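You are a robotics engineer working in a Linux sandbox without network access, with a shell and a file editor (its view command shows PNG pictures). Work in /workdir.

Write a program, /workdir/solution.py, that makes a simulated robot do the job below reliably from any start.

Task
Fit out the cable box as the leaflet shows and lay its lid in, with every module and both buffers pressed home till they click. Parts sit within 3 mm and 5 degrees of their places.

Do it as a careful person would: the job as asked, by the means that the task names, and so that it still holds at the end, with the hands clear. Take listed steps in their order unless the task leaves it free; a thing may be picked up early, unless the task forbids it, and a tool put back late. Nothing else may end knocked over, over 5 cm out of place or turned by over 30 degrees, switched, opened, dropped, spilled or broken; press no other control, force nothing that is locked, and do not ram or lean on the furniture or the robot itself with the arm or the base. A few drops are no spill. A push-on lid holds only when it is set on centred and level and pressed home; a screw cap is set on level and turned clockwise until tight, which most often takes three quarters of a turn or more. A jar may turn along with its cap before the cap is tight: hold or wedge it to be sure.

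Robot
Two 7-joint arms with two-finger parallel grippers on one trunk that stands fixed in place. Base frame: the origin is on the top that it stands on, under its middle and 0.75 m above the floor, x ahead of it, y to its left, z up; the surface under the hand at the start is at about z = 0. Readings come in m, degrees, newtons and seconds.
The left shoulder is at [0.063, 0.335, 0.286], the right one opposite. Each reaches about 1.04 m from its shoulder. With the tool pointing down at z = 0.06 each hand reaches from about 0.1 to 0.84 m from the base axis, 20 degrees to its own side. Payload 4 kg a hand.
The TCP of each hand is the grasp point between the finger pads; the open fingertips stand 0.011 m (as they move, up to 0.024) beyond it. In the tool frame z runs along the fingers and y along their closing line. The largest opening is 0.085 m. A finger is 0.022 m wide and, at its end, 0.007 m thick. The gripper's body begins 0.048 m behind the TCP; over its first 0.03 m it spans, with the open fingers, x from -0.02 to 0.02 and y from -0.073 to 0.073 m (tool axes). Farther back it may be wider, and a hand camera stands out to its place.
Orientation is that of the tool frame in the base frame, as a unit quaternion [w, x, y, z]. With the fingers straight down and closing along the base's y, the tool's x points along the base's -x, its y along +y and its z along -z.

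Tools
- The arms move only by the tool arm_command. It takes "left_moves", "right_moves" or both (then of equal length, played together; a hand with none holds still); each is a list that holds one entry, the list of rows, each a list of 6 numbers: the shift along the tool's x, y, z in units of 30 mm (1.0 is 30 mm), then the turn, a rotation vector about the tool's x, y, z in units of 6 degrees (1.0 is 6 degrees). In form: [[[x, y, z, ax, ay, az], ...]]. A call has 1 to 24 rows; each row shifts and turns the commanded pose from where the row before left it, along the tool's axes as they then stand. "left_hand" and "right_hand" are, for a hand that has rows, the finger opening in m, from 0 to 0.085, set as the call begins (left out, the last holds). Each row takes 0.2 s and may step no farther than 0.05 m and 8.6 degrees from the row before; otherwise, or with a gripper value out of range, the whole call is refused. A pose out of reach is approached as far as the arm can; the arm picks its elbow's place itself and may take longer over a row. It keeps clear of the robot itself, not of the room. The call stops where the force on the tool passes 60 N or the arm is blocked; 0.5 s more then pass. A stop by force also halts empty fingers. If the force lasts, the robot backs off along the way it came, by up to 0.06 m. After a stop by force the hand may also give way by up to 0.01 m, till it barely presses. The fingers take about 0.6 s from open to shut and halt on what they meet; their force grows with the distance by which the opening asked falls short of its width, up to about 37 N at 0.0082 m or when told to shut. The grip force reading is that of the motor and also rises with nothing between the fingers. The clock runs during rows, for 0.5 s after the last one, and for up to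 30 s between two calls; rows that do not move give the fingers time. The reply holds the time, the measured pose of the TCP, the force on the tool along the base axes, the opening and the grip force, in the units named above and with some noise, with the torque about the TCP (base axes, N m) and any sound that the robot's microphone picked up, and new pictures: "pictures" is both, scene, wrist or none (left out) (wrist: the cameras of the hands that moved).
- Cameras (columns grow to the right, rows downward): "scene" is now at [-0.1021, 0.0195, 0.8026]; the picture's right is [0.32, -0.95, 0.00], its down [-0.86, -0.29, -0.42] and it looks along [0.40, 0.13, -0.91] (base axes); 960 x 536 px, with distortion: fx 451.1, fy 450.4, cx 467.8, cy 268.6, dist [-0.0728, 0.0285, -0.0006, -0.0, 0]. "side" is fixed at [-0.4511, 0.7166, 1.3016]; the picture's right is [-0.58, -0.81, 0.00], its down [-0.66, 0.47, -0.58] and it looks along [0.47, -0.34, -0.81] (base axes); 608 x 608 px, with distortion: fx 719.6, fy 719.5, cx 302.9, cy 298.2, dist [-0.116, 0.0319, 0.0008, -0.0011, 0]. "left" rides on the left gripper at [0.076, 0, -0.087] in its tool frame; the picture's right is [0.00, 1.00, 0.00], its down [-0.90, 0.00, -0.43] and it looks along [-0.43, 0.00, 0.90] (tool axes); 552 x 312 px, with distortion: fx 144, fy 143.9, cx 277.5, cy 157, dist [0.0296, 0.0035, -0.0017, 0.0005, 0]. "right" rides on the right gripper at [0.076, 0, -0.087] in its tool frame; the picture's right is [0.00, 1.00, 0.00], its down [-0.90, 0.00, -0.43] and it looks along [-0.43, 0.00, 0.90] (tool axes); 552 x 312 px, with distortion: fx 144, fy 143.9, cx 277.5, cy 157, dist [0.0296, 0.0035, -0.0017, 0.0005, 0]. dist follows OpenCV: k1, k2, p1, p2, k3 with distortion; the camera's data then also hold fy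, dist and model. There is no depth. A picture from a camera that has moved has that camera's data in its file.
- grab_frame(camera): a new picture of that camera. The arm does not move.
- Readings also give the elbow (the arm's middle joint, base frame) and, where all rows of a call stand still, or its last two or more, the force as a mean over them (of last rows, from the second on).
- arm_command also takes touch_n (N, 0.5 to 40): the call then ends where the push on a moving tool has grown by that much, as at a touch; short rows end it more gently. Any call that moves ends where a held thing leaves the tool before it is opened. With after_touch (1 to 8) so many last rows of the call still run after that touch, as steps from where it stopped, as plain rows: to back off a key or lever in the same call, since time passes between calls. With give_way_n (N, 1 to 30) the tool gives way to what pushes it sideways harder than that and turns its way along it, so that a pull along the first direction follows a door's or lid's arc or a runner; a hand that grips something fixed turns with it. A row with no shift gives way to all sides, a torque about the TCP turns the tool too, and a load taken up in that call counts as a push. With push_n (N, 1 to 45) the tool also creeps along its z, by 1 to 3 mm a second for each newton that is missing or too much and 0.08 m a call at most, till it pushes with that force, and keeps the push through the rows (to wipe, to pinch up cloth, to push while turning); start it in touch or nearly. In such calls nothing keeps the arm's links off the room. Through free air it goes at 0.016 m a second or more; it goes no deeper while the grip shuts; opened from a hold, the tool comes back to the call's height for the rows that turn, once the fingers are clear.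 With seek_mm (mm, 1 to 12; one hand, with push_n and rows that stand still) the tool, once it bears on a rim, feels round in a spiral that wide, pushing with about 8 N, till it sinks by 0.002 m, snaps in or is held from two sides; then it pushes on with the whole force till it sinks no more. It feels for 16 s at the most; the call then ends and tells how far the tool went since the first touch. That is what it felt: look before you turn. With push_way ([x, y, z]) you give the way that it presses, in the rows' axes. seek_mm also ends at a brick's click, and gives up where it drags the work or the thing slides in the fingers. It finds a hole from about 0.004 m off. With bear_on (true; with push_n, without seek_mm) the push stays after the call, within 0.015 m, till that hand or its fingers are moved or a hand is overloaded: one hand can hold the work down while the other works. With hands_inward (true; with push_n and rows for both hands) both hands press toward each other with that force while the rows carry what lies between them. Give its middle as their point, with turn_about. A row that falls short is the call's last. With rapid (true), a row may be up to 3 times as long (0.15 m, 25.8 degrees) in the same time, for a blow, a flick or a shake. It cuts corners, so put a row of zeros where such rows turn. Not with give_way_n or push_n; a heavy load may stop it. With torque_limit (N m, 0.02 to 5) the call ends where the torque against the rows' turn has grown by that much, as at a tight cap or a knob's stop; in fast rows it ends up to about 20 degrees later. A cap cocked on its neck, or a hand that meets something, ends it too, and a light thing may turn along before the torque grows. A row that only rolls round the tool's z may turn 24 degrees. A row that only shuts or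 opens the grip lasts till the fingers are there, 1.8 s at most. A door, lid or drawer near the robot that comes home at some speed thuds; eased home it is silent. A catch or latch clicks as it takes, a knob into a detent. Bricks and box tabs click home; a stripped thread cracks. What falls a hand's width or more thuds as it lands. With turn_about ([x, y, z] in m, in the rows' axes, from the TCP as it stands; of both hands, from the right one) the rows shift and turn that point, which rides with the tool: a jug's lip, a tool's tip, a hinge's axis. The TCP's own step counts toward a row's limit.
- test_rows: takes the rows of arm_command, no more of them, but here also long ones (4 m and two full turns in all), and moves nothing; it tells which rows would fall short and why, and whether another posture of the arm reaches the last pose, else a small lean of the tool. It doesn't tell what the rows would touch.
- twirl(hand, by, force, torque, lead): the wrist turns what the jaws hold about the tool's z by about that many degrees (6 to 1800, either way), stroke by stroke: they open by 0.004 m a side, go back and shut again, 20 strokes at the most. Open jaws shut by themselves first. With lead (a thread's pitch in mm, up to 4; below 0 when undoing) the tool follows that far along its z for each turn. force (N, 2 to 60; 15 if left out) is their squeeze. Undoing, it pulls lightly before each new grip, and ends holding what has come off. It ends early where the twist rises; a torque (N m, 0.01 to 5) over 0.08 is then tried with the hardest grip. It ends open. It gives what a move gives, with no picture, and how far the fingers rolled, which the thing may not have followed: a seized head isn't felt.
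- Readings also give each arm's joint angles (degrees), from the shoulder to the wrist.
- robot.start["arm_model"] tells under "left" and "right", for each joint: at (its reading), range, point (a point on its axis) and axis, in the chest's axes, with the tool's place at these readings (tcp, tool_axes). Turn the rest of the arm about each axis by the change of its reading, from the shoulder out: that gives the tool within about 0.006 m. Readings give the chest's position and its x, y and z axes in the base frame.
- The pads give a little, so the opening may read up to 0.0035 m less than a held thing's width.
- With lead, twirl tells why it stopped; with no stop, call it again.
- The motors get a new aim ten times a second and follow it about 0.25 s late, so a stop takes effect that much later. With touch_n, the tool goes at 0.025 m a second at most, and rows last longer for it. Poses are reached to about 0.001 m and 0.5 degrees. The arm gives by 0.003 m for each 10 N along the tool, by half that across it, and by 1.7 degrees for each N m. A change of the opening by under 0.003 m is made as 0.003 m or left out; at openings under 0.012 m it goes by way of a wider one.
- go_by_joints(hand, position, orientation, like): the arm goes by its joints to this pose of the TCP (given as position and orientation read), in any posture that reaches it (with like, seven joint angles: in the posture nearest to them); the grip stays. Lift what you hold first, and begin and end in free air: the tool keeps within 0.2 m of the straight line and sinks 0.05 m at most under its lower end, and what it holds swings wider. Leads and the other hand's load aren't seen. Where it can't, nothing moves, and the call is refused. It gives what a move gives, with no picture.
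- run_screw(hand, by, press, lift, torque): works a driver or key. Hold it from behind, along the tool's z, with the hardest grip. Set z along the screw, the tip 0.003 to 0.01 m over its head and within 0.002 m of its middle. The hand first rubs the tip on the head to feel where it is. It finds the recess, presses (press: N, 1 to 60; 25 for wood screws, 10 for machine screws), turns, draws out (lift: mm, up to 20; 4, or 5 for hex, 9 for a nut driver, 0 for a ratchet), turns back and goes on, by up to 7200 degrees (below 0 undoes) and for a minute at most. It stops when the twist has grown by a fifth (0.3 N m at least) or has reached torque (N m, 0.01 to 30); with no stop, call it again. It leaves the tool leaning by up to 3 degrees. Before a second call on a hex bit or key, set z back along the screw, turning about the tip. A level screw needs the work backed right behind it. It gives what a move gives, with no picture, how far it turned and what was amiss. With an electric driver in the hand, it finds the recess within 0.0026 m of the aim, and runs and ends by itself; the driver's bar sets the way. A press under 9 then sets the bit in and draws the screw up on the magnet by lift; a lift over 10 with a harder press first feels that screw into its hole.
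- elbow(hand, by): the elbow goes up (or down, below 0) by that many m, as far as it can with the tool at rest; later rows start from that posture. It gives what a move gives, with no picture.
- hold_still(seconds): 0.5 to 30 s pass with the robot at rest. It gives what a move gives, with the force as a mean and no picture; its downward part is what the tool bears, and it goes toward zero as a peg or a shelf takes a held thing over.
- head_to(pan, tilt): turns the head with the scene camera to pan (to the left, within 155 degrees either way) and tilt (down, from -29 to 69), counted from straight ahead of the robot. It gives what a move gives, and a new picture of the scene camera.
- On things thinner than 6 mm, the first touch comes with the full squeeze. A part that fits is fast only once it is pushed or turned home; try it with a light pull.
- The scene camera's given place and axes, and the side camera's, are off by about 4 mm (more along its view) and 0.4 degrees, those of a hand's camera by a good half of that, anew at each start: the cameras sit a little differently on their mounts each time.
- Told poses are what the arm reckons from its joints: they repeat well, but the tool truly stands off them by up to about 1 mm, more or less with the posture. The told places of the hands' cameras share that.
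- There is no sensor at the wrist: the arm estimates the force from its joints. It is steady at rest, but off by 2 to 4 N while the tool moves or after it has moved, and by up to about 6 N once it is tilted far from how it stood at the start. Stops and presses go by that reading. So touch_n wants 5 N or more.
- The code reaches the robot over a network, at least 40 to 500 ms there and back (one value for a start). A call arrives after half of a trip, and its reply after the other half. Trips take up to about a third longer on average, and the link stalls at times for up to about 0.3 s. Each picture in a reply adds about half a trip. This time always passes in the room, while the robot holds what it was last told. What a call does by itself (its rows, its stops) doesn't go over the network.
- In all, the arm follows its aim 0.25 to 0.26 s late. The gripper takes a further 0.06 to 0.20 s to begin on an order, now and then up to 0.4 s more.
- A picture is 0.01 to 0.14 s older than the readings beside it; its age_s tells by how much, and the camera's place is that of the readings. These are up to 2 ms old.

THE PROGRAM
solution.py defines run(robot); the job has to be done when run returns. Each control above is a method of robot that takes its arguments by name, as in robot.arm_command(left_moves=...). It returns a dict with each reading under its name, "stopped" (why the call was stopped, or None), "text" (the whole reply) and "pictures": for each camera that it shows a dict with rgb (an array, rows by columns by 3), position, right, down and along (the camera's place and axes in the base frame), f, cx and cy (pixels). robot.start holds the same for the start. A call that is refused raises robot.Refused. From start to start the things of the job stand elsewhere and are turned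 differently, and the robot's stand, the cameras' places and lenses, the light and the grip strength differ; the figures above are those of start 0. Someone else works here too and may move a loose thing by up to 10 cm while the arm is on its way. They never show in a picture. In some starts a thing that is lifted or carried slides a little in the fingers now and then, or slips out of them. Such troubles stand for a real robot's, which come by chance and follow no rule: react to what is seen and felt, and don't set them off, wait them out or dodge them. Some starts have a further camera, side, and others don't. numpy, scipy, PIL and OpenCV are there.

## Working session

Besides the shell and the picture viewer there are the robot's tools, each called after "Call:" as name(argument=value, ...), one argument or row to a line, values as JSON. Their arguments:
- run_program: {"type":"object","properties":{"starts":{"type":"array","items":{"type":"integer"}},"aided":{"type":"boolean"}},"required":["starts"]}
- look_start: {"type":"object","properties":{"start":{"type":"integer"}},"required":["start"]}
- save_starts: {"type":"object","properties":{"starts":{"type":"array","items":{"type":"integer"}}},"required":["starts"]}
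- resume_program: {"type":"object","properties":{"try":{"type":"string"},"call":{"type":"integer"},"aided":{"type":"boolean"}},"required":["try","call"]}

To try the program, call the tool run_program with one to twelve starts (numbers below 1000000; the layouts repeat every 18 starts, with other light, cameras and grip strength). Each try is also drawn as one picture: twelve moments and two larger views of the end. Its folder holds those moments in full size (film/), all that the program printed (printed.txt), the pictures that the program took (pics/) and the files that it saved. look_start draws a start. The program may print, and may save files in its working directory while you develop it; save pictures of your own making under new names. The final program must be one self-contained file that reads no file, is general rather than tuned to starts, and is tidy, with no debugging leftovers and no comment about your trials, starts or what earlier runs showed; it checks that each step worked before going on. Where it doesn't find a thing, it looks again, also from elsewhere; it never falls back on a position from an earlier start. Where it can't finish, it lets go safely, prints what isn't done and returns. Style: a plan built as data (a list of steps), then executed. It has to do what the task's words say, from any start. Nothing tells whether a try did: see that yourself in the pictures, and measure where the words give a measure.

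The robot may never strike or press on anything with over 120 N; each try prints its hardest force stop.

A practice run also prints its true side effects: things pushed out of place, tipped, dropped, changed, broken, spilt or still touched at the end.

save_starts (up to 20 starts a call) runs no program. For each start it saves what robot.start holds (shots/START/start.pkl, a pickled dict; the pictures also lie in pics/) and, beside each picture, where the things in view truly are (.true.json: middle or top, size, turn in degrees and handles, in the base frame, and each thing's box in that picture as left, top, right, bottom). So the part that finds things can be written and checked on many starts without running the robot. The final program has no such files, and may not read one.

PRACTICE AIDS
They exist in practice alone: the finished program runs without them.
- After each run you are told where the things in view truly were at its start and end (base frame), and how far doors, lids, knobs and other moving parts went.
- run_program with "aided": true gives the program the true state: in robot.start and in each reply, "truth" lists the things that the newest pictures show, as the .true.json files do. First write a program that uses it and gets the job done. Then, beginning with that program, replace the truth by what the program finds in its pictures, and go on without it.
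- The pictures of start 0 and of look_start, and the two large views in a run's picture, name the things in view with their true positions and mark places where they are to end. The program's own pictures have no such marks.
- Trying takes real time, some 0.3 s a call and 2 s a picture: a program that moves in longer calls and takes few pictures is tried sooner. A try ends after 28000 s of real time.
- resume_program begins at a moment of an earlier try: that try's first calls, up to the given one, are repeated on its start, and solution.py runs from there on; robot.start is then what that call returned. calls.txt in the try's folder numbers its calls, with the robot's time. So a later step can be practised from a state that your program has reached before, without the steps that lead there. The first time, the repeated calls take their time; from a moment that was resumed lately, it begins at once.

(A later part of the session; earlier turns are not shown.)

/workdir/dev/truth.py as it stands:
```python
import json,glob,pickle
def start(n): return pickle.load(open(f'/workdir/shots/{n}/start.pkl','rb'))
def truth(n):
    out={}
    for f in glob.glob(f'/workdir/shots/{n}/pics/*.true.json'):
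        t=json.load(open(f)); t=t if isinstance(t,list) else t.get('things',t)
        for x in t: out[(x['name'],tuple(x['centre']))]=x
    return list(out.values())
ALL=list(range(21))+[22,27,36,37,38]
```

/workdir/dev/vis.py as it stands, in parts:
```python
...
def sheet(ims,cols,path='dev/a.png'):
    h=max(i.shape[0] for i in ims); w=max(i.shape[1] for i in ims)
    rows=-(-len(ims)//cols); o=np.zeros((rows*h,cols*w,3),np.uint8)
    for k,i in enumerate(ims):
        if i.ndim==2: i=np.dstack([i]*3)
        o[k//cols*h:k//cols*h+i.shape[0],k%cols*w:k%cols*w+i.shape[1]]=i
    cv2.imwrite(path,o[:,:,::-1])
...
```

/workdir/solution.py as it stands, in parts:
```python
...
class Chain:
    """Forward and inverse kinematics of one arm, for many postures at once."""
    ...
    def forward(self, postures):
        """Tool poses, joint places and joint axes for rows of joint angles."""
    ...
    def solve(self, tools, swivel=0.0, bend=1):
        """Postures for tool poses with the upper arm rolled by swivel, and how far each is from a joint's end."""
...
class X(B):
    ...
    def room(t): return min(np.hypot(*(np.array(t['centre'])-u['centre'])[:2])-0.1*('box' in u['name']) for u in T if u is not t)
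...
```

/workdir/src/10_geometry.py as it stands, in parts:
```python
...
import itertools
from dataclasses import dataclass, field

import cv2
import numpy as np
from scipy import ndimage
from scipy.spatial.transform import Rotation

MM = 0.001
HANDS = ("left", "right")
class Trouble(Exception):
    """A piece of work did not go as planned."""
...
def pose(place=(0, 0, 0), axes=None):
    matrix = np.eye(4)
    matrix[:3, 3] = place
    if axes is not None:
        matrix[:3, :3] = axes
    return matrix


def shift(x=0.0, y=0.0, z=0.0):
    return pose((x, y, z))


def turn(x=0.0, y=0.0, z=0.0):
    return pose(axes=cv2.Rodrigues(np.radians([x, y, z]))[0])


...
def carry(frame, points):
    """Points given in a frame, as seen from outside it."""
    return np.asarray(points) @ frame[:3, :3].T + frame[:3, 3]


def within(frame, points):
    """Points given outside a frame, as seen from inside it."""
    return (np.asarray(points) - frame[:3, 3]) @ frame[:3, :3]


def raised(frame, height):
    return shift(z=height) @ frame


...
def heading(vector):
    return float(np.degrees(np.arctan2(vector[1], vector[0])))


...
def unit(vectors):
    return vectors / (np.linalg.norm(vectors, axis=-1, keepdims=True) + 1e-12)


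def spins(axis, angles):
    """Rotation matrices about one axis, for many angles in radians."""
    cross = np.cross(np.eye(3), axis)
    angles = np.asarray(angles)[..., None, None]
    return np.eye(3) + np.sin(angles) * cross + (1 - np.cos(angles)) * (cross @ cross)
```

```bash
cd /workdir
cat > src/20_solids.py <<'E'
# ---------------------------------------------------------------- solids

CORNERS = np.array(list(itertools.product((-1, 1), repeat=3)))


class Solids:
    """A union of boxes, each given as (pose, half sizes, radius by which it is grown and rounded)."""

    def __init__(self, parts=()):
        self.parts = list(parts)

    def __add__(self, other):
        return Solids(self.parts + other.parts)

    def moved(self, frame):
        return Solids((frame @ place, half, radius) for place, half, radius in self.parts)

    def paired(self, axis):
        """These solids together with their mirror image along an axis."""
        flip = np.diag(np.where(np.arange(4) == "xyz".index(axis), -1.0, 1.0))
        return self + Solids((flip @ place @ flip, half, radius) for place, half, radius in self.parts)

    def gaps(self, points):
        """The distance of each point from the surface, below zero inside."""
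        flat = np.reshape(points, (-1, 3)).T
        nearest = np.full(flat.shape[1], np.inf)
        for place, half, radius in self.parts:
            over = np.abs(place[:3, :3].T @ (flat - place[:3, 3:])) - half[:, None]
            gap = np.sqrt((np.maximum(over, 0) ** 2).sum(0)) + np.minimum(over.max(0), 0) - radius
            nearest = np.minimum(nearest, gap)
        return nearest.reshape(np.shape(points)[:-1])

    def reach(self, eye, rays):
        """How far each ray from the eye runs before it enters a solid, in lengths of the ray."""
        flat = np.reshape(rays, (-1, 3)).T
        nearest = np.full(flat.shape[1], np.inf)
        for place, half, radius in self.parts:
            pace = 1 / (place[:3, :3].T @ flat + 1e-12)
            middle, span = -within(place, eye)[:, None] * pace, (half + radius)[:, None] * np.abs(pace)
            enter, leave = (middle - span).max(0), (middle + span).min(0)
            nearest = np.where((enter > 0) & (enter < leave), np.minimum(nearest, enter), nearest)
        return nearest.reshape(np.shape(rays)[:-1])

    def hide(self, eye, points, depth=0.3 * MM):
        rays = points - eye
        return (1 - self.reach(eye, rays)) * np.linalg.norm(rays, axis=-1) > depth

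    def corners(self):
        return np.vstack([carry(place, CORNERS * half) for place, half, _ in self.parts])

    def balls(self):
        """Balls that fill the solids, as rows of x, y, z and radius."""
        rows = []
        for place, half, radius in self.parts:
            core = half.min()
            spacing = max(1.6 * core + radius, half.max() / 6, 8 * MM)
            steps = [np.linspace(-end, end, 1 + int(np.ceil(2 * end / spacing))) for end in half - core]
            rows += [(*carry(place, centre), core + radius) for centre in itertools.product(*steps)]
            if not radius:
                rows += [(*corner, 0.0) for corner in carry(place, CORNERS * half)]
        return np.array(rows)


def extent(*sides):
    """Rows of the low and the high ends of sides in millimetres; a single number n stands for -n to n."""
    return np.array([(-side, side) if np.isscalar(side) else side for side in sides]).T * MM


def block(x, y, z, radius=0):
    low, high = extent(x, y, z)
    return Solids([(pose((low + high) / 2), (high - low) / 2 - radius * MM, radius * MM)])


def rod(start, end, radius):
    way = np.subtract(end, start)
    slope = np.degrees(np.arctan2(np.hypot(*way[:2]), way[2]))
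    place = pose(np.add(start, end) / 2) @ turn(z=heading(way)) @ turn(y=slope)
    return Solids([(place, np.array([0, 0, np.linalg.norm(way) / 2]), radius)])


def drum(radius, z):
    slat = block(radius * np.cos(np.pi / 8), radius * np.sin(np.pi / 8), z)
    return joined(slat.moved(turn(z=angle)) for angle in (0, 45, 90, 135))


def joined(solids):
    return sum(solids, Solids())
E
cat > src/25_shapes.py <<'E'
# ---------------------------------------------------------------- shapes of the parts

EDGE_STEP = 3 * MM
DOWN = turn(y=180)


def line(start, end, bulge=(0, 0, 0)):
    """Samples of an edge, each a point, a direction and, on a round wall, the wall's normal."""
    way = np.subtract(end, start)
    count = max(1, round(np.linalg.norm(way) / EDGE_STEP))
    return [(start + way * (index + 0.5) / count, unit(way), bulge) for index in range(count)]


def loop(points):
    return [sample for start, end in zip(points, np.roll(points, -1, 0)) for sample in line(start, end)]


def oblong(x, y, z):
    (left, front), (right, back) = extent(x, y)
    return loop([(left, front, z * MM), (right, front, z * MM), (right, back, z * MM), (left, back, z * MM)])


def spokes(count):
    return spins(np.array([0, 0, 1]), np.arange(count) * 2 * np.pi / count)[:, :, 0]


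def ring(radius, z, x=0, y=0):
    return [((spoke * radius + (x, y, z)) * MM, np.cross((0, 0, 1), spoke), (0, 0, 0))
            for spoke in spokes(max(8, round(2 * np.pi * radius * MM / EDGE_STEP)))]


def barrel(radius, z):
    walls = [line((spoke * radius + (0, 0, z[0])) * MM, (spoke * radius + (0, 0, z[1])) * MM, spoke)
             for spoke in spokes(24)]
    return sum(walls, ring(radius, z[0]) + ring(radius, z[1]))


def rims(solids):
    """Samples of the outer edges of a union of boxes."""
    samples = []
    for place, half, _ in solids.parts:
        for first, second in itertools.combinations(CORNERS, 2):
            if (first != second).sum() == 1:
                edge = line(carry(place, first * half), carry(place, second * half))
                around = (CORNERS * (first == second)) @ place[:3, :3].T * 0.2 * MM
                inside = solids.gaps(np.array(edge)[:, :1] + around) < 0
                samples += itertools.compress(edge, inside.sum(1) == 2)
    return samples


@dataclass(eq=False)
class Grasp:
    tool: np.ndarray
    width: float
    cost: float


def fingertip(opening):
    """How far the fingertips stand beyond the TCP."""
    return np.sqrt(0.05715 ** 2 - (opening / 2 - 0.0055) ** 2) - 0.033


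def pinches(point, closing, width, holds, leans=range(-165, 181, 15)):
    """Grasps round a point. A hold tells how far the fingertips reach past it, and how far they lie beside it."""
    frame = pose(np.array(point) * MM) @ turn(z=90 if closing == "x" else 0)
    return [Grasp(frame @ turn(y=lean) @ DOWN @ turn(z=flip) @ shift(beside * MM, 0, past * MM - fingertip(width * MM)),
                  width * MM, rank)
            for rank, (past, beside) in enumerate(holds) for lean in leans for flip in (0, 180)]


class Shape:
    """A rigid part. Its x runs along the box, its y to the box's back and its z up from its foot."""

    def __init__(self, solids, edges, grasps=(), rests=(), symmetry=1):
        self.solids, self.edges, self.grasps = solids, np.array(edges, float), grasps
        self.corners = solids.corners()
        self.middle = (self.corners.min(0) + self.corners.max(0)) / 2
        self.radius = np.linalg.norm(self.corners - self.middle, axis=1).max()
        self.likes = [turn(z=360 * index / symmetry) for index in range(symmetry)]
        self.rests = [self.laid(rest) for rest in rests]

    def laid(self, attitude):
        """The pose in which the part, turned like this, lies on a table with its middle over the origin."""
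        x, y, _ = attitude[:3, :3] @ self.middle
        return pose((-x, -y, -(self.corners @ attitude[2, :3]).min()), attitude[:3, :3])

    def showing(self, eye, edges):
        """Which of the edge samples show from an eye that is given in the part's frame."""
        grazing = np.abs((unit(edges[:, 0] - eye) * edges[:, 2]).sum(1)) < np.sin(np.pi / 24)
        return grazing & ~self.solids.hide(eye, edges[:, 0])

    @cached_property
    def sketch(self):
        """A few edge samples, directions all round, and which samples show from each direction."""
        edges = self.edges[np.random.default_rng(0).permutation(len(self.edges))[:180]]
        sights = unit(np.array([way for way in itertools.product(range(-4, 5), repeat=3) if 4 in np.abs(way)]))
        return edges, sights, np.array([self.showing(self.middle + sight * (0.2 + self.radius), edges)
                                        for sight in sights])


BAY_PITCH = 55
UPRIGHT, OVERTURNED = turn(), turn(y=180)
ANY_FACE = (UPRIGHT, turn(y=90), turn(x=90), OVERTURNED)


def box_shape():
    walls = (block(160, 62.5, (0, 3)) + block(160, (59.5, 62.5), (3, 58)).paired("y")
             + (block((157, 160), 59.5, (3, 32)) + block((157, 160), (15, 59.5), (32, 58)).paired("y")).paired("x"))
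    webs = joined(block(x, (-6.6, 30.6), (3, 24)) for x in ((20.9, 34.1), (75.9, 89.1), (130.9, 140)))
    solids = walls + webs.paired("x") + block(140, (-14, -6.6), (3, 24)) + block(140, (30.6, 38), (3, 24))
    grasps = [grasp for y in (-61, 61) for grasp in pinches((0, y, 45), "y", 3, [(15, 0)], range(-45, 46, 15))]
    return Shape(solids, rims(solids) + oblong(30, (-50, -30), 4), grasps, [UPRIGHT])


def frame_shape():
    rails = (block(152, (-70.3, -52.6), (15, 18)) + block(152, (51.8, 70.3), (15, 18))
             + block(160, (61.4, 70.3), (18, 22)) + block(165, (64, 67), (0, 15)).paired("y"))
    end = (block((152, 167.6), 70.3, (15, 18)) + block((160, 167.6), (-41.6, 70.3), (18, 22))
           + block((152, 167.6), (-70.3, -41.6), (18, 22)) + block((162, 165), (22, 64), (0, 15)).paired("y")
           + block((120.3, 149), (-55, -25.3), (0, 5.7)))
    solids = rails + end.paired("x")
    grasps = pinches((0, 61.2, 18), "y", 17.5, [(14, 0), (8, 0)], range(-45, 46, 15))
    return Shape(solids, rims(solids) + ring(3, 5.7, -130, -35) + ring(3, 5.7, 130, -35), grasps, [UPRIGHT])


def lid_shape():
    solids = block(159, 50.5, (0, 3)) + block(35, 3, (3, 18))
    grasps = pinches((0, 0, 12), "y", 6.5, [(7, 0), (3.5, 0), (1, 0), (-1, 0)], range(-45, 46, 15))
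    return Shape(solids, rims(solids), grasps, [UPRIGHT], symmetry=2)


def module_shape():
    solids = block(20.3, 18.3, (0, 17)) + block(22.3, 22.3, (17, 33))
    grasps = (pinches((0, 0, 27), "y", 45, [(7, 0), (3, 0)]) + pinches((0, 0, 27), "x", 45, [(7, 0), (3, 0)])
              + pinches((0, 0, 5), "y", 36.6, [(4, 0)], range(135, 226, 15))
              + pinches((0, 0, 5), "x", 40.6, [(4, 0)], range(135, 226, 15)))
    return Shape(solids, rims(solids), grasps, ANY_FACE, symmetry=2)


def grommet_shape():
    solids = block((1.75, 5.8), 18.9, (0, 30)).paired("x") + block(1.75, 14.6, (4, 30))
    grasps = (pinches((0, 0, 22), "x", 12, [(7, 0), (3, 0)]) + pinches((0, 0, 8), "x", 12, [(7, 0)], range(135, 226, 15))
              + pinches((0, 0, 15), "y", 38, [(4, 0), (-1, 0), (-4.5, 0)]))
    return Shape(solids, rims(solids), grasps, ANY_FACE, symmetry=2)


def buffer_shape():
    grasps = (pinches((0, 0, 12), "y", 12.5, [(4.5, 0), (1.5, 0), (-1, 0), (2, 6)], range(45, 316, 15))
              + pinches((0, 0, 15), "y", 12.5, [(2, 6)], (-30, 30)))
    return Shape(drum(2.75, (0, 6.3)) + drum(6.4, (6.3, 18)), barrel(2.75, (0, 6.3)) + barrel(6.4, (6.3, 18)),
                 grasps, [turn(y=90), OVERTURNED], symmetry=24)


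def holder_shape():
    solids = block(45, 18, (0, 12))
    return Shape(solids, rims(solids), rests=[UPRIGHT, turn(x=90)], symmetry=2)


@dataclass(eq=False)
class Kind:
    name: str
    shape: Shape
    colour: str = None
    marks: list = ()


MODULE = module_shape()
BOX = Kind("box", box_shape())
FRAME = Kind("frame", frame_shape())
LID = Kind("lid", lid_shape())
SWITCH = Kind("switch", MODULE, "red", oblong(10, 15.5, 33))
SOCKET = Kind("socket", MODULE, "black", oblong(2, (15.7, 19.7), 33) + oblong(2, (-19.7, -15.7), 33))
CHARGER = Kind("charger", MODULE, "blue", oblong(7, (5.2, 11.2), 33) + oblong(7, (-11.2, -5.2), 33))
DATA = Kind("data module", MODULE, "white", oblong(6.5, 5.25, 33))
GROMMET = Kind("grommet", grommet_shape(), "black")
BUFFER = Kind("buffer", buffer_shape(), "white")
HOLDER = Kind("buffer holder", holder_shape(), "wood")
E
cat > src/45_planner.py <<'E'
# ---------------------------------------------------------------- keeping clear of things

MARGIN = 10 * MM
ELBOW_UP_FOLDS = ((-8, 130, 58), (8, 90, 82))
UPRIGHT_FOLD = (-12, 25, 15)
MAST = (drum(56, (0, 45)) + rod((0, 0, 0), (0, 0, 0.06), 0.042) + block((-112, 82), 32, (82, 102))
        + block((-100, -50), 25, (100, 118)) + rod((0, 0, 0.1), (-0.155, 0, 0.72), 0.024)
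        + rod((-0.13, 0, 0.78), (-0.11, 0, 0.85), 0.1))


def hand_solids(opening):
    """The gripper and its camera in the tool frame."""
    half, tip = opening / 2 / MM, fingertip(opening) / MM
    joint, knee = np.array([0, half + 26, tip - 51]), np.array([0, 55 + half / 5.3, -60 - half / 1.7])
    finger = (block(11, (half, half + 7), (tip - 37, tip)) + block(7.5, (half + 1, half + 13), (tip - 37, tip - 6.5), 1)
              + block(14, (half, half + 26), (tip - 54, tip - 37), 4)
              + rod((joint + (6, 0, 0)) * MM, (knee + (6, 0, 0)) * MM, 9 * MM).paired("x"))
    return (finger.paired("y") + block(21, 56, (-102, -47), 15) + rod((0, 0, -0.12), (0, 0, -0.31), 0.046)
            + block((-56, -28), 22, (-120, -78), 8) + block((36, 103), 22, (-119, -75), 20)
            + block((28, 80), 48, (-168, -135), 12))


def link_solids(chain, posture):
    """An arm without its hand."""
    joints = chain.forward(np.array([posture]))[1][0]
    return rod(chain.shoulder, joints[3], 0.06) + rod(joints[3], joints[5], 0.055)


def foot_solids(chain):
    foot = pose((*chain.shoulder[:2], 0))
    return (rod((0, 0, 0), (0, 0, 0.2), 0.048) + rod((0, 0, 0.22), (0, 0, 0.29), 0.068)
            + block(51, 51, (0, 3)) + block((-62, -30), 28, (0, 110), 8)).moved(foot)


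class Clearance:
    """Tells how near one arm, with what it holds, comes to the room, and finds ways through it."""

    def __init__(self, chain, room, opening, load=Solids()):
        self.chain, self.room = chain, room
        self.balls = (hand_solids(opening) + load).balls()

    def of_hand(self, tools):
        tools = np.asarray(tools)
        centres = self.balls[:, :3] @ tools[:, :3, :3].transpose(0, 2, 1) + tools[:, None, :3, 3]
        return (self.room.gaps(centres) - self.balls[:, 3]).min(1)

    def of_arm(self, postures):
        tools, joints, _ = self.chain.forward(np.asarray(postures))
        centres = np.concatenate([np.linspace(joints[:, 1], joints[:, 3], 9)[4:],
                                  np.linspace(joints[:, 3], joints[:, 5], 7)[1:]])
        return np.minimum(self.of_hand(tools), self.room.gaps(centres).min(0) - 0.075)

    def passes(self, start, end):
        gaps = self.of_arm(np.linspace(start, end, 3 + int(np.abs(end - start).max() / 2)))
        return gaps.min() > min(MARGIN, gaps[0] - MM, gaps[-1] - MM)

    def waypoints(self, start, goal):
        postures = []
        for end in (start, goal):
            tool = self.chain.forward(end[None])[0][0]
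            lifted, slack = self.chain.solve([raised(tool, height) for height in (0.04, 0.1, 0.2, 0.3)],
                                             end[2] * self.chain.signs[2], np.sign(end[5] * self.chain.signs[5]))
            postures += list(lifted[slack > 1])
        for swing in (start[0], goal[0], (start[0] + goal[0]) / 2):
            postures += [folded(swing, fold, roll) for fold in (*ELBOW_UP_FOLDS, UPRIGHT_FOLD)
                         for roll in (start[6], goal[6])]
        return list(itertools.compress(postures, self.of_arm(postures) > MARGIN))

    def route(self, start, goal):
        """The shortest chain of postures from start to goal whose straight joint moves are all clear."""
        nodes = np.array([start, goal] + self.waypoints(start, goal))
        costs = np.linalg.norm((nodes[:, None] - nodes) * (1, 1, 1, 1, 0.6, 0.6, 0.4), axis=2) + 5
        checked = set()
        while True:
            lengths, previous = dijkstra(costs, indices=1, return_predecessors=True)
            if np.isinf(lengths[0]):
                raise Trouble("there is no clear way for the arm")
            path = [0]
            while path[-1] != 1:
                path.append(previous[path[-1]])
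            for leg in zip(path, path[1:]):
                if leg not in checked and not self.passes(*nodes[list(leg)]):
                    costs[leg] = costs[leg[::-1]] = np.inf
                    break
                checked.add(leg)
            else:
                return nodes[path]


def folded(swing, fold, roll):
    return np.array([swing, fold[0], 0, fold[1], 0, fold[2], roll], float)
E
python - <<'E'
import re
s=open('/workdir/src/10_geometry.py').read()
s=s.replace("from dataclasses import dataclass, field\n","from dataclasses import dataclass\nfrom functools import cached_property\n").replace("from scipy.spatial.transform","from scipy.sparse.csgraph import dijkstra\nfrom scipy.spatial import KDTree\nfrom scipy.spatial.transform")
open('/workdir/src/10_geometry.py','w').write(s)
E
cat > dev/build.py <<'E'
import glob,sys,os
os.chdir('/workdir')
s='\n\n'.join(open(f).read() for f in sorted(glob.glob('src/*.py')))
open('dev/sol.py','w').write(s)
a=sys.argv[1:]
if a==['final']: open('solution.py','w').write(s)
elif a: open('solution.py','w').write(s+''.join('\n\n'+open(f'dev/{n}.py').read() for n in a))
E
python dev/build.py && cd dev && python - <<'E'
import time; t=time.time()
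from sol import *; from truth import *
print(time.time()-t)
for k in (BOX,FRAME,LID,SWITCH,GROMMET,BUFFER,HOLDER): 
    t=time.time(); k.shape.sketch; print(k.name,len(k.shape.edges),len(k.shape.solids.balls()),len(k.shape.grasps),round(time.time()-t,2))
print(len(hand_solids(0.085).balls()))
s=start(0); c=Chain(s['arm_model']['left'],pose(s['chest position'],np.transpose(s['chest axes']))); print(c.signs,c.shoulder)
for f in (*ELBOW_UP_FOLDS,UPRIGHT_FOLD): print(c.forward(folded(0,f,0)[None])[0][0][:3].round(2).tolist(), c.forward(folded(0,f,0)[None])[1][0][[1,3,5]].round(3).tolist())
E
```

```text
0.6018786430358887
box 1596 622 28 0.12
frame 2191 530 28 0.12
lid 634 108 56 0.03
switch 216 41 220 0.03
grommet 174 104 254 0.03
buffer 186 96 156 0.06
buffer holder 184 48 0 0.02
126
[-1.  1.  1.  1.  1.  1.  1.] [0.059901 0.330018 0.2859  ]
[[1.0, 0.0, 0.0, 0.27], [0.0, -1.0, 0.0, 0.33], [0.0, -0.0, -1.0, 0.23]] [[0.06, 0.335, 0.286], [0.001, 0.335, 0.703], [0.268, 0.329, 0.536]]
[[1.0, 0.0, 0.0, 0.43], [0.0, -1.0, 0.0, 0.33], [0.0, -0.0, -1.0, 0.35]] [[0.06, 0.335, 0.286], [0.118, 0.335, 0.703], [0.43, 0.329, 0.659]]
[[-0.88, 0.0, 0.47, 0.19], [-0.0, -1.0, 0.0, 0.33], [0.47, -0.0, 0.88, 1.28]] [[0.06, 0.335, 0.286], [-0.028, 0.335, 0.697], [0.043, 0.329, 1.004]]
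```

```bash
cd /workdir && cat > src/30_view.py <<'E'
# ---------------------------------------------------------------- pictures

DEPTH_STEP = 4


class View:
    """One picture, with its camera's place and with the robot as it stood in it."""

    def __init__(self, camera, picture, mounts, robot):
        self.camera, self.rgb, self.mounts = camera, picture["rgb"], mounts
        self.told = pose(picture["position"], np.transpose([picture["right"], picture["down"], picture["along"]]))
        self.focal = np.array([picture["f"], picture.get("fy", picture["f"])])
        self.centre = np.array([picture["cx"], picture["cy"]])
        self.distortion = np.array(picture.get("dist", np.zeros(5)), float)
        self.robot_depths = cv2.erode(self.depths(robot), np.ones((3, 3)))

    @property
    def place(self):
        return self.told @ self.mounts[self.camera]

    @property
    def eye(self):
        return self.place[:3, 3]

    def pixels(self, points):
        x, y, depth = np.moveaxis(within(self.place, points).astype(np.float32), -1, 0)
        depth = np.maximum(depth, 1e-6)
        x, y = np.clip(x / depth, -4, 4), np.clip(y / depth, -4, 4)
        k1, k2, p1, p2, k3, fx, fy, cx, cy = np.concatenate([self.distortion, self.focal, self.centre]).tolist()
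        square = x * x + y * y
        scale = 1 + square * (k1 + square * (k2 + square * k3)) + 2 * (p1 * y + p2 * x)
        return np.stack([fx * (x * scale + p2 * square) + cx, fy * (y * scale + p1 * square) + cy], -1)

    def grain(self, points):
        """The size of a pixel at these points."""
        return np.linalg.norm(np.asarray(points) - self.eye, axis=-1) / self.focal[0]

    def depths(self, solids):
        """A coarse picture of the distance to the solids."""
        rows, columns = np.mgrid[:self.rgb.shape[0]:DEPTH_STEP, :self.rgb.shape[1]:DEPTH_STEP]
        bent = (np.stack([columns, rows], -1) - self.centre) / self.focal
        straight = cv2.undistortPoints(bent.reshape(-1, 1, 2), np.eye(3), self.distortion).reshape(bent.shape)
        rays = unit(np.dstack([straight, np.ones(rows.shape)])) @ self.place[:3, :3].T
        depths = np.minimum(solids.reach(self.eye, rays), 9).astype(np.float32)
        depths[[0, -1]] = depths[:, [0, -1]] = 0
        return depths

    def sees(self, points, depths=None, pixels=None):
        """Whether the points lie in the picture, and before the robot or whatever the depths show."""
        depths = self.robot_depths if depths is None else depths
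        pixels = self.pixels(points) if pixels is None else pixels
        return ((points - self.eye) ** 2).sum(-1) < sample(depths, pixels / DEPTH_STEP, cv2.INTER_NEAREST) ** 2

    def shades(self):
        return np.log(cv2.GaussianBlur(self.rgb.astype(np.float32), (0, 0), 0.7) + 12)

    def ridges(self):
        """The picture's edges: at each pixel a vector up to 1 long, at twice the angle of the edge."""
        shades = self.shades()
        across, down = cv2.Scharr(shades, -1, 1, 0), cv2.Scharr(shades, -1, 0, 1)
        energy = (across ** 2 + down ** 2).sum(2)
        level = cv2.dilate(energy, np.ones((3, 3))) + 5 * np.percentile(energy, 40) + 0.1
        return np.dstack([(down ** 2 - across ** 2).sum(2) / level, -2 * (across * down).sum(2) / level])


def sample(image, pixels, mode=cv2.INTER_LINEAR):
    grid = np.asarray(pixels, np.float32).reshape(len(pixels), -1, 2)
    return cv2.remap(image, grid, None, mode).reshape(np.shape(pixels)[:-1] + image.shape[2:])


def as_complex(pairs):
    return pairs[..., 0] + 1j * pairs[..., 1]


class Chart:
    """A level grid over the table, on which many views are laid together."""

    def __init__(self, frame, x, y, cell):
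        self.frame, self.cell = frame, cell
        self.grid = carry(frame, np.stack(np.meshgrid(np.arange(*x, cell), np.arange(*y, cell), 0.0), -1)[:, :, 0])

    def points(self, height):
        return self.grid * (1, 1, 0) + (0, 0, height)

    def sweep(self, layers, turning, step):
        """The level pose at which a pattern fits best, and how well.

        A layer is a map, the pattern's points in it and their values. Values turn `turning` times with the pattern.
        """
        size = self.grid.shape[:2]
        padded = [fft.next_fast_len(side + int(0.25 / self.cell)) for side in size]
        spectra = [fft.fft2(values.astype(np.complex64), padded) for values, _, _ in layers]
        best = (-np.inf, None)
        for yaw in np.arange(0, 360, step):
            total = 0
            for spectrum, (_, points, values) in zip(spectra, layers):
                columns, rows, _ = np.round(carry(turn(z=yaw), points) / self.cell).astype(int).T
                pattern = np.zeros(padded, np.complex64)
                np.add.at(pattern, (rows, columns), values * np.exp(1j * turning * np.radians(yaw)))
                total = total + spectrum * fft.fft2(pattern).conj()
            scores = fft.ifft2(total).real[:size[0], :size[1]]
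            cell = np.unravel_index(scores.argmax(), size)
            if scores[cell] > best[0]:
                best = (scores[cell], pose(self.grid[cell], (self.frame @ turn(z=yaw))[:3, :3]))
        return best[1], best[0] / sum(len(points) for _, points, _ in layers)
E
cat > src/50_leaflet.py <<'E'
# ---------------------------------------------------------------- the leaflet, which marks the back of the table

LEAFLET_BOARD = shift(0, -0.021, 0.134) @ turn(x=60)
# Rows across the board: how far up it each lies, where it crosses drawings and where it crosses bare paper.
LEAFLET_ROWS = (
    (103, (), (-170, -130, -60, -20, 30, 70, 130, 170)),
    (68, (-175, -130, -72, -28, 18, 58, 128, 170), ()),
    (27, (), (-170, -60, 30, 140, 180)),
    (-18, (-175, -132, -73, -32, 26, 68), (125, 155, 185)),
    (-56, (), (-190, -90, -50, 120, 160)),
    (-100, (-135, -103, -70, 40, 80, 120, 160), (-190, -20, -2)),
)
LEAFLET_SOLIDS = (block(218, 158, 8).moved(LEAFLET_BOARD) + block(218, (-20, 100), (0, 130))
                  + block(218, (45, 100), (0, 270)) + block(3000, (85, 1000), 3000))


def find_leaflet(views):
    """The leaflet's pose and the score of its pattern of drawings, from 0 to 1 for each view that shows it."""
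    chart = Chart(pose(), (-0.1, 1.0), (-0.8, 0.8), 0.008)
    greys = [view.shades().mean(2) for view in views]
    layers = []
    for up, drawn, bare in LEAFLET_ROWS:
        points = carry(LEAFLET_BOARD, [(x * MM, up * MM, 0) for x in drawn + bare])
        grid, darkness = chart.points(points[0, 2]), 0
        for view, grey in zip(views, greys):
            laid = sample(grey, view.pixels(grid))
            paper = cv2.dilate(cv2.blur(laid, (2, 2)), np.ones((13, 13)))
            darkness = darkness + view.sees(grid) * np.clip((paper - laid - 0.2) / 0.1, -1, 1)
        layers.append((cv2.blur(darkness, (2, 2)), points, np.array([1] * len(drawn) + [-1] * len(bare))))
    return chart.sweep(layers, 0, 2)
E
sed -i 's/^from scipy import ndimage/from scipy import fft, ndimage/' src/10_geometry.py
python dev/build.py && cd dev && cat > t_leaf.py <<'E'
import time
from sol import *; from truth import *; import vis
def start_views(s):
    chest=pose(s['chest position'],np.transpose(s['chest axes'])); R=MAST
    for h in HANDS:
        c=Chain(s['arm_model'][h],chest); q=s[h+'_joint angles']
        R=R+foot_solids(c)+link_solids(c,q)+hand_solids(0.085).moved(c.forward(np.array([q]))[0][0])
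    m={c:pose() for c in s['pictures']}
    return [View(c,p,m,R) for c,p in s['pictures'].items()]
if __name__=='__main__':
  for n in ALL:
    V=start_views(start(n)); L=[x for x in truth(n) if 'leaflet' in x['name']]; t=time.time(); o=[]
    for vs in (V,V[:3],V[1:3]):
        P,sc=find_leaflet(vs); ref=np.r_[L[0]['centre'][:2],L[0]['yaw']/1000] if L else 0
        o.append((((np.r_[P[:2,3],heading(P[:,0])/1000]-ref)*1000).round().astype(int).tolist(),round(float(sc),2)))
    print(n,o,round(time.time()-t,1))
E
python t_leaf.py
```

```text
0 [([-4, 8, 1], 2.35), ([-4, 8, 1], 1.97), ([-4, 0, 1], 1.28)] 1.1
1 [([572, -216, -94], 2.63), ([572, -208, -92], 1.91), ([572, -224, -94], 1.19)] 1.1
2 [([4, -7, -2], 1.87), ([4, -7, -2], 1.87), ([12, -7, 2], 1.14)] 1.1
3 [([5, 7, 2], 2.06), ([-3, -9, 4], 1.57), ([-3, -9, 4], 0.78)] 1.1
4 [([-1, 12, 1], 1.71), ([-1, 4, 1], 1.62), ([-1, 4, 1], 1.16)] 1.1
5 [([4, 7, 1], 2.26), ([-4, -1, 3], 1.66), ([-4, 7, 1], 1.05)] 1.1
6 [([-4, -6, 0], 2.17), ([-4, -14, 0], 1.86), ([-4, -6, 0], 1.11)] 1.1
7 [([-6, 6, 3], 1.38), ([2, -2, 1], 0.65), ([2, -2, 1], 0.65)] 1.1
8 [([636, -72, -82], 2.01), ([636, -72, -82], 1.8), ([636, -72, -82], 1.18)] 1.2
9 [([-11, -6, -2], 1.64), ([-3, 2, 0], 1.19), ([-3, -6, 0], 0.83)] 1.2
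10 [([460, 104, -42], 0.91), ([284, -64, -26], 0.67), ([468, 96, -38], 0.61)] 1.2
11 [([2, 2, 1], 1.84), ([-6, 2, 1], 1.66), ([-6, 2, 1], 0.9)] 1.1
12 [([0, -7, 1], 2.77), ([8, -15, 1], 1.94), ([8, -15, 1], 1.07)] 1.1
13 [([484, 264, -6], 2.4), ([484, 256, -8], 1.67), ([484, 256, -8], 0.78)] 1.1
14 [([-4, 6, 1], 1.75), ([-4, 6, 1], 1.49), ([-4, 6, 1], 0.77)] 1.1
15 [([3, -3, 0], 2.32), ([-5, 5, 0], 1.5), ([3, -3, 0], 1.33)] 1.1
16 [([660, 120, -100], 2.67), ([660, 120, -100], 1.79), ([652, 112, -98], 1.17)] 1.1
17 [([6, -10, 0], 1.51), ([6, -10, 0], 1.51), ([-2, -2, 0], 0.65)] 1.1
18 [([-4, 8, 1], 1.99), ([4, 0, 3], 1.33), ([4, 0, 3], 1.08)] 1.1
19 [([580, -216, -92], 2.62), ([580, -208, -92], 2.14), ([572, -216, -94], 1.36)] 1.0
20 [([-12, 1, 2], 2.12), ([-4, -7, 0], 1.79), ([-4, 9, -2], 0.94)] 1.0
22 [([-9, -4, 1], 1.06), ([47, -452, 5], 0.8), ([-9, -4, 1], 0.79)] 1.0
27 [([-3, -6, 2], 1.46), ([-3, -6, 2], 1.25), ([-3, -6, 4], 1.01)] 1.0
36 [([-4, 0, 1], 2.32), ([-4, 0, 1], 2.02), ([-4, 0, 1], 1.22)] 1.0
37 [([564, -216, -94], 2.38), ([564, -216, -94], 2.02), ([572, -216, -92], 1.27)] 1.0
38 [([12, 1, 0], 2.05), ([12, 9, 2], 1.94), ([12, -7, 2], 1.17)] 1.0
```

```bash
cd /workdir && python - <<'E'
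s=open('src/30_view.py').read()
s=s.replace('''        """The level pose at which a pattern fits best, and how well.
''','''        """For each heading, the level pose at which a pattern fits best; the best of them come first.
''').replace("        best = (-np.inf, None)\n","        found = []\n").replace('''            if scores[cell] > best[0]:
                best = (scores[cell], pose(self.grid[cell], (self.frame @ turn(z=yaw))[:3, :3]))
        return best[1], best[0] / sum(len(points) for _, points, _ in layers)
''','''            found.append((scores[cell], pose(self.grid[cell], (self.frame @ turn(z=yaw))[:3, :3])))
        return [place for _, place in sorted(found, key=lambda entry: -entry[0])]
''')
open('src/30_view.py','w').write(s)
E
cat > src/50_leaflet.py <<'E'
# ---------------------------------------------------------------- the leaflet, which stands before the wall

LEAFLET_BOARD = shift(0, -0.021, 0.134) @ turn(x=60)
LEAFLET_SOLIDS = (block(218, 158, 8).moved(LEAFLET_BOARD) + block(218, (-20, 100), (0, 130))
                  + block(218, (45, 100), (0, 270)))
WALL = block(3000, (100, 1000), 3000).moved(turn(z=6)).paired("x")
# The drawings on the board: middle, half sizes and slant.
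DRAWINGS = ((-153, 68, 43, 19, -11), (-52, 68, 43, 19, -11), (38, 63, 40, 22, -11), (150, 67, 40, 18, -11),
            (-155, -19, 43, 23, -11), (-53, -20, 42, 19, -11), (47, -19, 42, 23, -11),
            (-103, -99, 61, 26, -12), (98, -103, 81, 33, 0), (-120, 137, 80, 8, 0))


def inked(points):
    """1 for points of the board that lie in a drawing, -1 for those on bare paper."""
    drawings = joined(block(width, height, 50).moved(shift(x * MM, y * MM) @ turn(z=slant))
                      for x, y, width, height, slant in DRAWINGS)
    return np.clip(-drawings.gaps(points) / (8 * MM), -1, 1)


def find_leaflet(views):
    """The leaflet's pose, or None."""
    board = Chart(pose(), (-0.2, 0.201), (-0.14, 0.141), 0.01).grid
    ink, points = inked(board), carry(LEAFLET_BOARD, board)
    greys = [view.shades().mean(2) for view in views]
    chart = Chart(pose(), (-0.1, 1.0), (-0.8, 0.8), 0.008)

    def darkness(view, grey, grid):
        laid = sample(grey, view.pixels(grid))
        paper = cv2.dilate(cv2.blur(laid, (2, 2)), np.ones((13, 13)))
        return view.sees(grid) * np.clip((paper - laid - 0.2) / 0.1, -1, 1)

    def agreement(place):
        total, spread = 0, carry(place, points)
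        for view, grey in zip(views, greys):
            seen = view.sees(spread)
            if seen.mean() > 0.1 and unit(within(place @ LEAFLET_BOARD, view.eye))[2] > 0.15:
                laid = sample(grey, view.pixels(spread))[seen]
                dark = np.tanh((np.percentile(laid, 75) - laid - 0.25) / 0.2) + 1e-6 * np.arange(len(laid))
                total += max(np.corrcoef(dark, ink[seen] + 1e-6 * dark)[0, 1], 0) ** 2 * np.sqrt(seen.mean())
        return total

    layers = [(sum(darkness(view, grey, chart.points(row[0, 2])) for view, grey in zip(views, greys)), row, values)
              for row, values in zip(points[1::2], ink[1::2])]
    place = max(chart.sweep(layers, 0, 2), key=agreement)
    for _ in range(4):
        place = max((place @ shift(x * 3 * MM, y * 3 * MM) @ turn(z=yaw)
                     for x, y, yaw in itertools.product((0, -1, 1), repeat=3)), key=agreement)
    find_leaflet.score = agreement(place)
    return place if agreement(place) > 0.3 else None
E
python dev/build.py && cd dev && sed -i 's/P,sc=find_leaflet(vs);/P=find_leaflet(vs); sc=find_leaflet.score; P=pose() if P is None else P;/' t_leaf.py && python t_leaf.py
```

```text
0 [([-4, 0, 0], 2.03), ([-4, 0, 0], 1.62), ([-4, 0, 0], 1.11)] 2.9
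1 [([572, -213, -94], 2.32), ([572, -216, -94], 1.7), ([575, -219, -94], 1.17)] 2.8
2 [([-4, -3, -1], 1.61), ([-4, -3, -1], 1.61), ([-3, -1, -1], 1.08)] 2.8
3 [([7, -8, 0], 1.63), ([-7, -4, 1], 1.43), ([-7, -9, 0], 0.81)] 2.8
4 [([-3, -2, 0], 1.6), ([-3, -2, 0], 1.6), ([-1, -4, 0], 1.07)] 2.9
5 [([1, -5, 0], 1.99), ([-2, -7, -1], 1.68), ([-4, -9, -1], 1.09)] 2.9
6 [([-6, -8, -1], 1.41), ([-4, -22, 0], 1.31), ([-4, -6, 0], 1.01)] 2.9
7 [([-4, 0, 0], 1.22), ([-6, -2, 0], 0.6), ([-6, -2, 0], 0.6)] 2.7
8 [([636, -77, -83], 1.85), ([636, -80, -83], 1.57), ([634, -86, -83], 1.11)] 2.8
9 [([-6, -1, -1], 1.78), ([-3, 2, -1], 1.29), ([-6, -3, -1], 0.91)] 2.9
10 [([458, 102, -42], 0.92), ([460, 100, -42], 0.52), ([460, 100, -42], 0.52)] 2.7
11 [([-8, -4, 0], 1.15), ([-14, -2, -1], 1.05), ([-8, -8, -1], 0.64)] 2.7
12 [([-2, -5, 0], 2.46), ([-2, -5, 0], 1.8), ([-4, -8, 0], 1.09)] 2.8
13 [([484, 261, -8], 2.09), ([484, 261, -8], 1.48), ([481, 264, -8], 0.88)] 2.7
14 [([-7, -2, -1], 1.56), ([-7, -5, -1], 1.27), ([-1, -5, -1], 0.79)] 2.7
15 [([1, -5, -1], 2.03), ([-1, -3, -1], 1.44), ([-1, -3, 0], 1.19)] 2.8
16 [([655, 112, -98], 2.11), ([652, 109, -98], 1.67), ([649, 107, -99], 1.2)] 2.8
17 [([-5, -4, 0], 1.28), ([-5, -4, 0], 1.28), ([-2, -6, -2], 0.58)] 2.8
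18 [([-4, 0, 0], 1.65), ([-4, 0, 0], 1.15), ([-4, 0, 0], 0.92)] 2.7
19 [([572, -216, -95], 1.99), ([572, -216, -94], 1.46), ([569, -216, -95], 1.19)] 2.7
20 [([-6, -5, -1], 2.08), ([-6, -5, -1], 1.68), ([-4, -7, -1], 1.09)] 2.7
22 [([-7, -14, 0], 1.2), ([-10, -12, 0], 0.83), ([-10, -12, 0], 0.83)] 2.7
27 [([-8, -3, -1], 1.34), ([-8, -6, -1], 1.09), ([-8, -6, -1], 1.0)] 2.8
36 [([-7, -5, -1], 1.73), ([-7, -5, 0], 1.46), ([-4, -8, 0], 1.01)] 2.8
37 [([569, -216, -94], 2.24), ([569, -216, -94], 1.85), ([569, -216, -94], 1.2)] 2.9
38 [([2, -1, -1], 1.76), ([2, -1, -1], 1.47), ([-1, -3, 0], 1.21)] 2.9
```

```bash
cd /workdir/dev && cat > t_mosaic.py <<'E'
from t_leaf import *
import pickle,warnings; warnings.simplefilter('ignore')
ims=[];lf=[];LP={}
for n in range(18):
    V=start_views(start(n)); P=find_leaflet(V); LP[n]=P
    C=Chart(P,(-1.0,1.0),(-0.9,0.25),0.0042); G=C.points(0.0); acc=[]
    out=np.zeros(G.shape)
    for v in sorted(V,key=lambda v:v.camera not in ('left','right')):
        im=sample(vis.enh(v.rgb,0.8),v.pixels(G)).astype(float); s=v.sees(G,np.minimum(v.robot_depths,v.depths(LEAFLET_SOLIDS.moved(P)))); out[s]=im[s]
    im=out.astype(np.uint8)[::-1].copy()
    for x in np.arange(-1,1,.2):
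        for y in np.arange(-.8,.25,.2): cv2.circle(im,(int((x+1)/.0042),int((0.25-y)/.0042)),2,(255,0,0),-1)
    cv2.putText(im,str(n),(3,16),0,0.6,(255,255,0),2); ims.append(im)
    B=carry(P@LEAFLET_BOARD,Chart(pose(),(-0.21,0.21),(-0.055,0.125),0.00066).grid)
    v=max(V,key=lambda v:v.sees(B).mean()**3*unit(within(P@LEAFLET_BOARD,v.eye))[2]/v.grain(B[100,300]))
    im=vis.enh(sample(v.rgb,v.pixels(B),cv2.INTER_CUBIC),0.9)[::-1].copy(); cv2.putText(im,str(n),(560,220),0,0.8,(255,0,0),2); lf.append(im)
vis.sheet(ims,4,'a.png'); vis.sheet(lf,3,'b.png'); pickle.dump(LP,open('leaflets.pkl','wb'))
E
python t_mosaic.py
```

```text
(no output)
```

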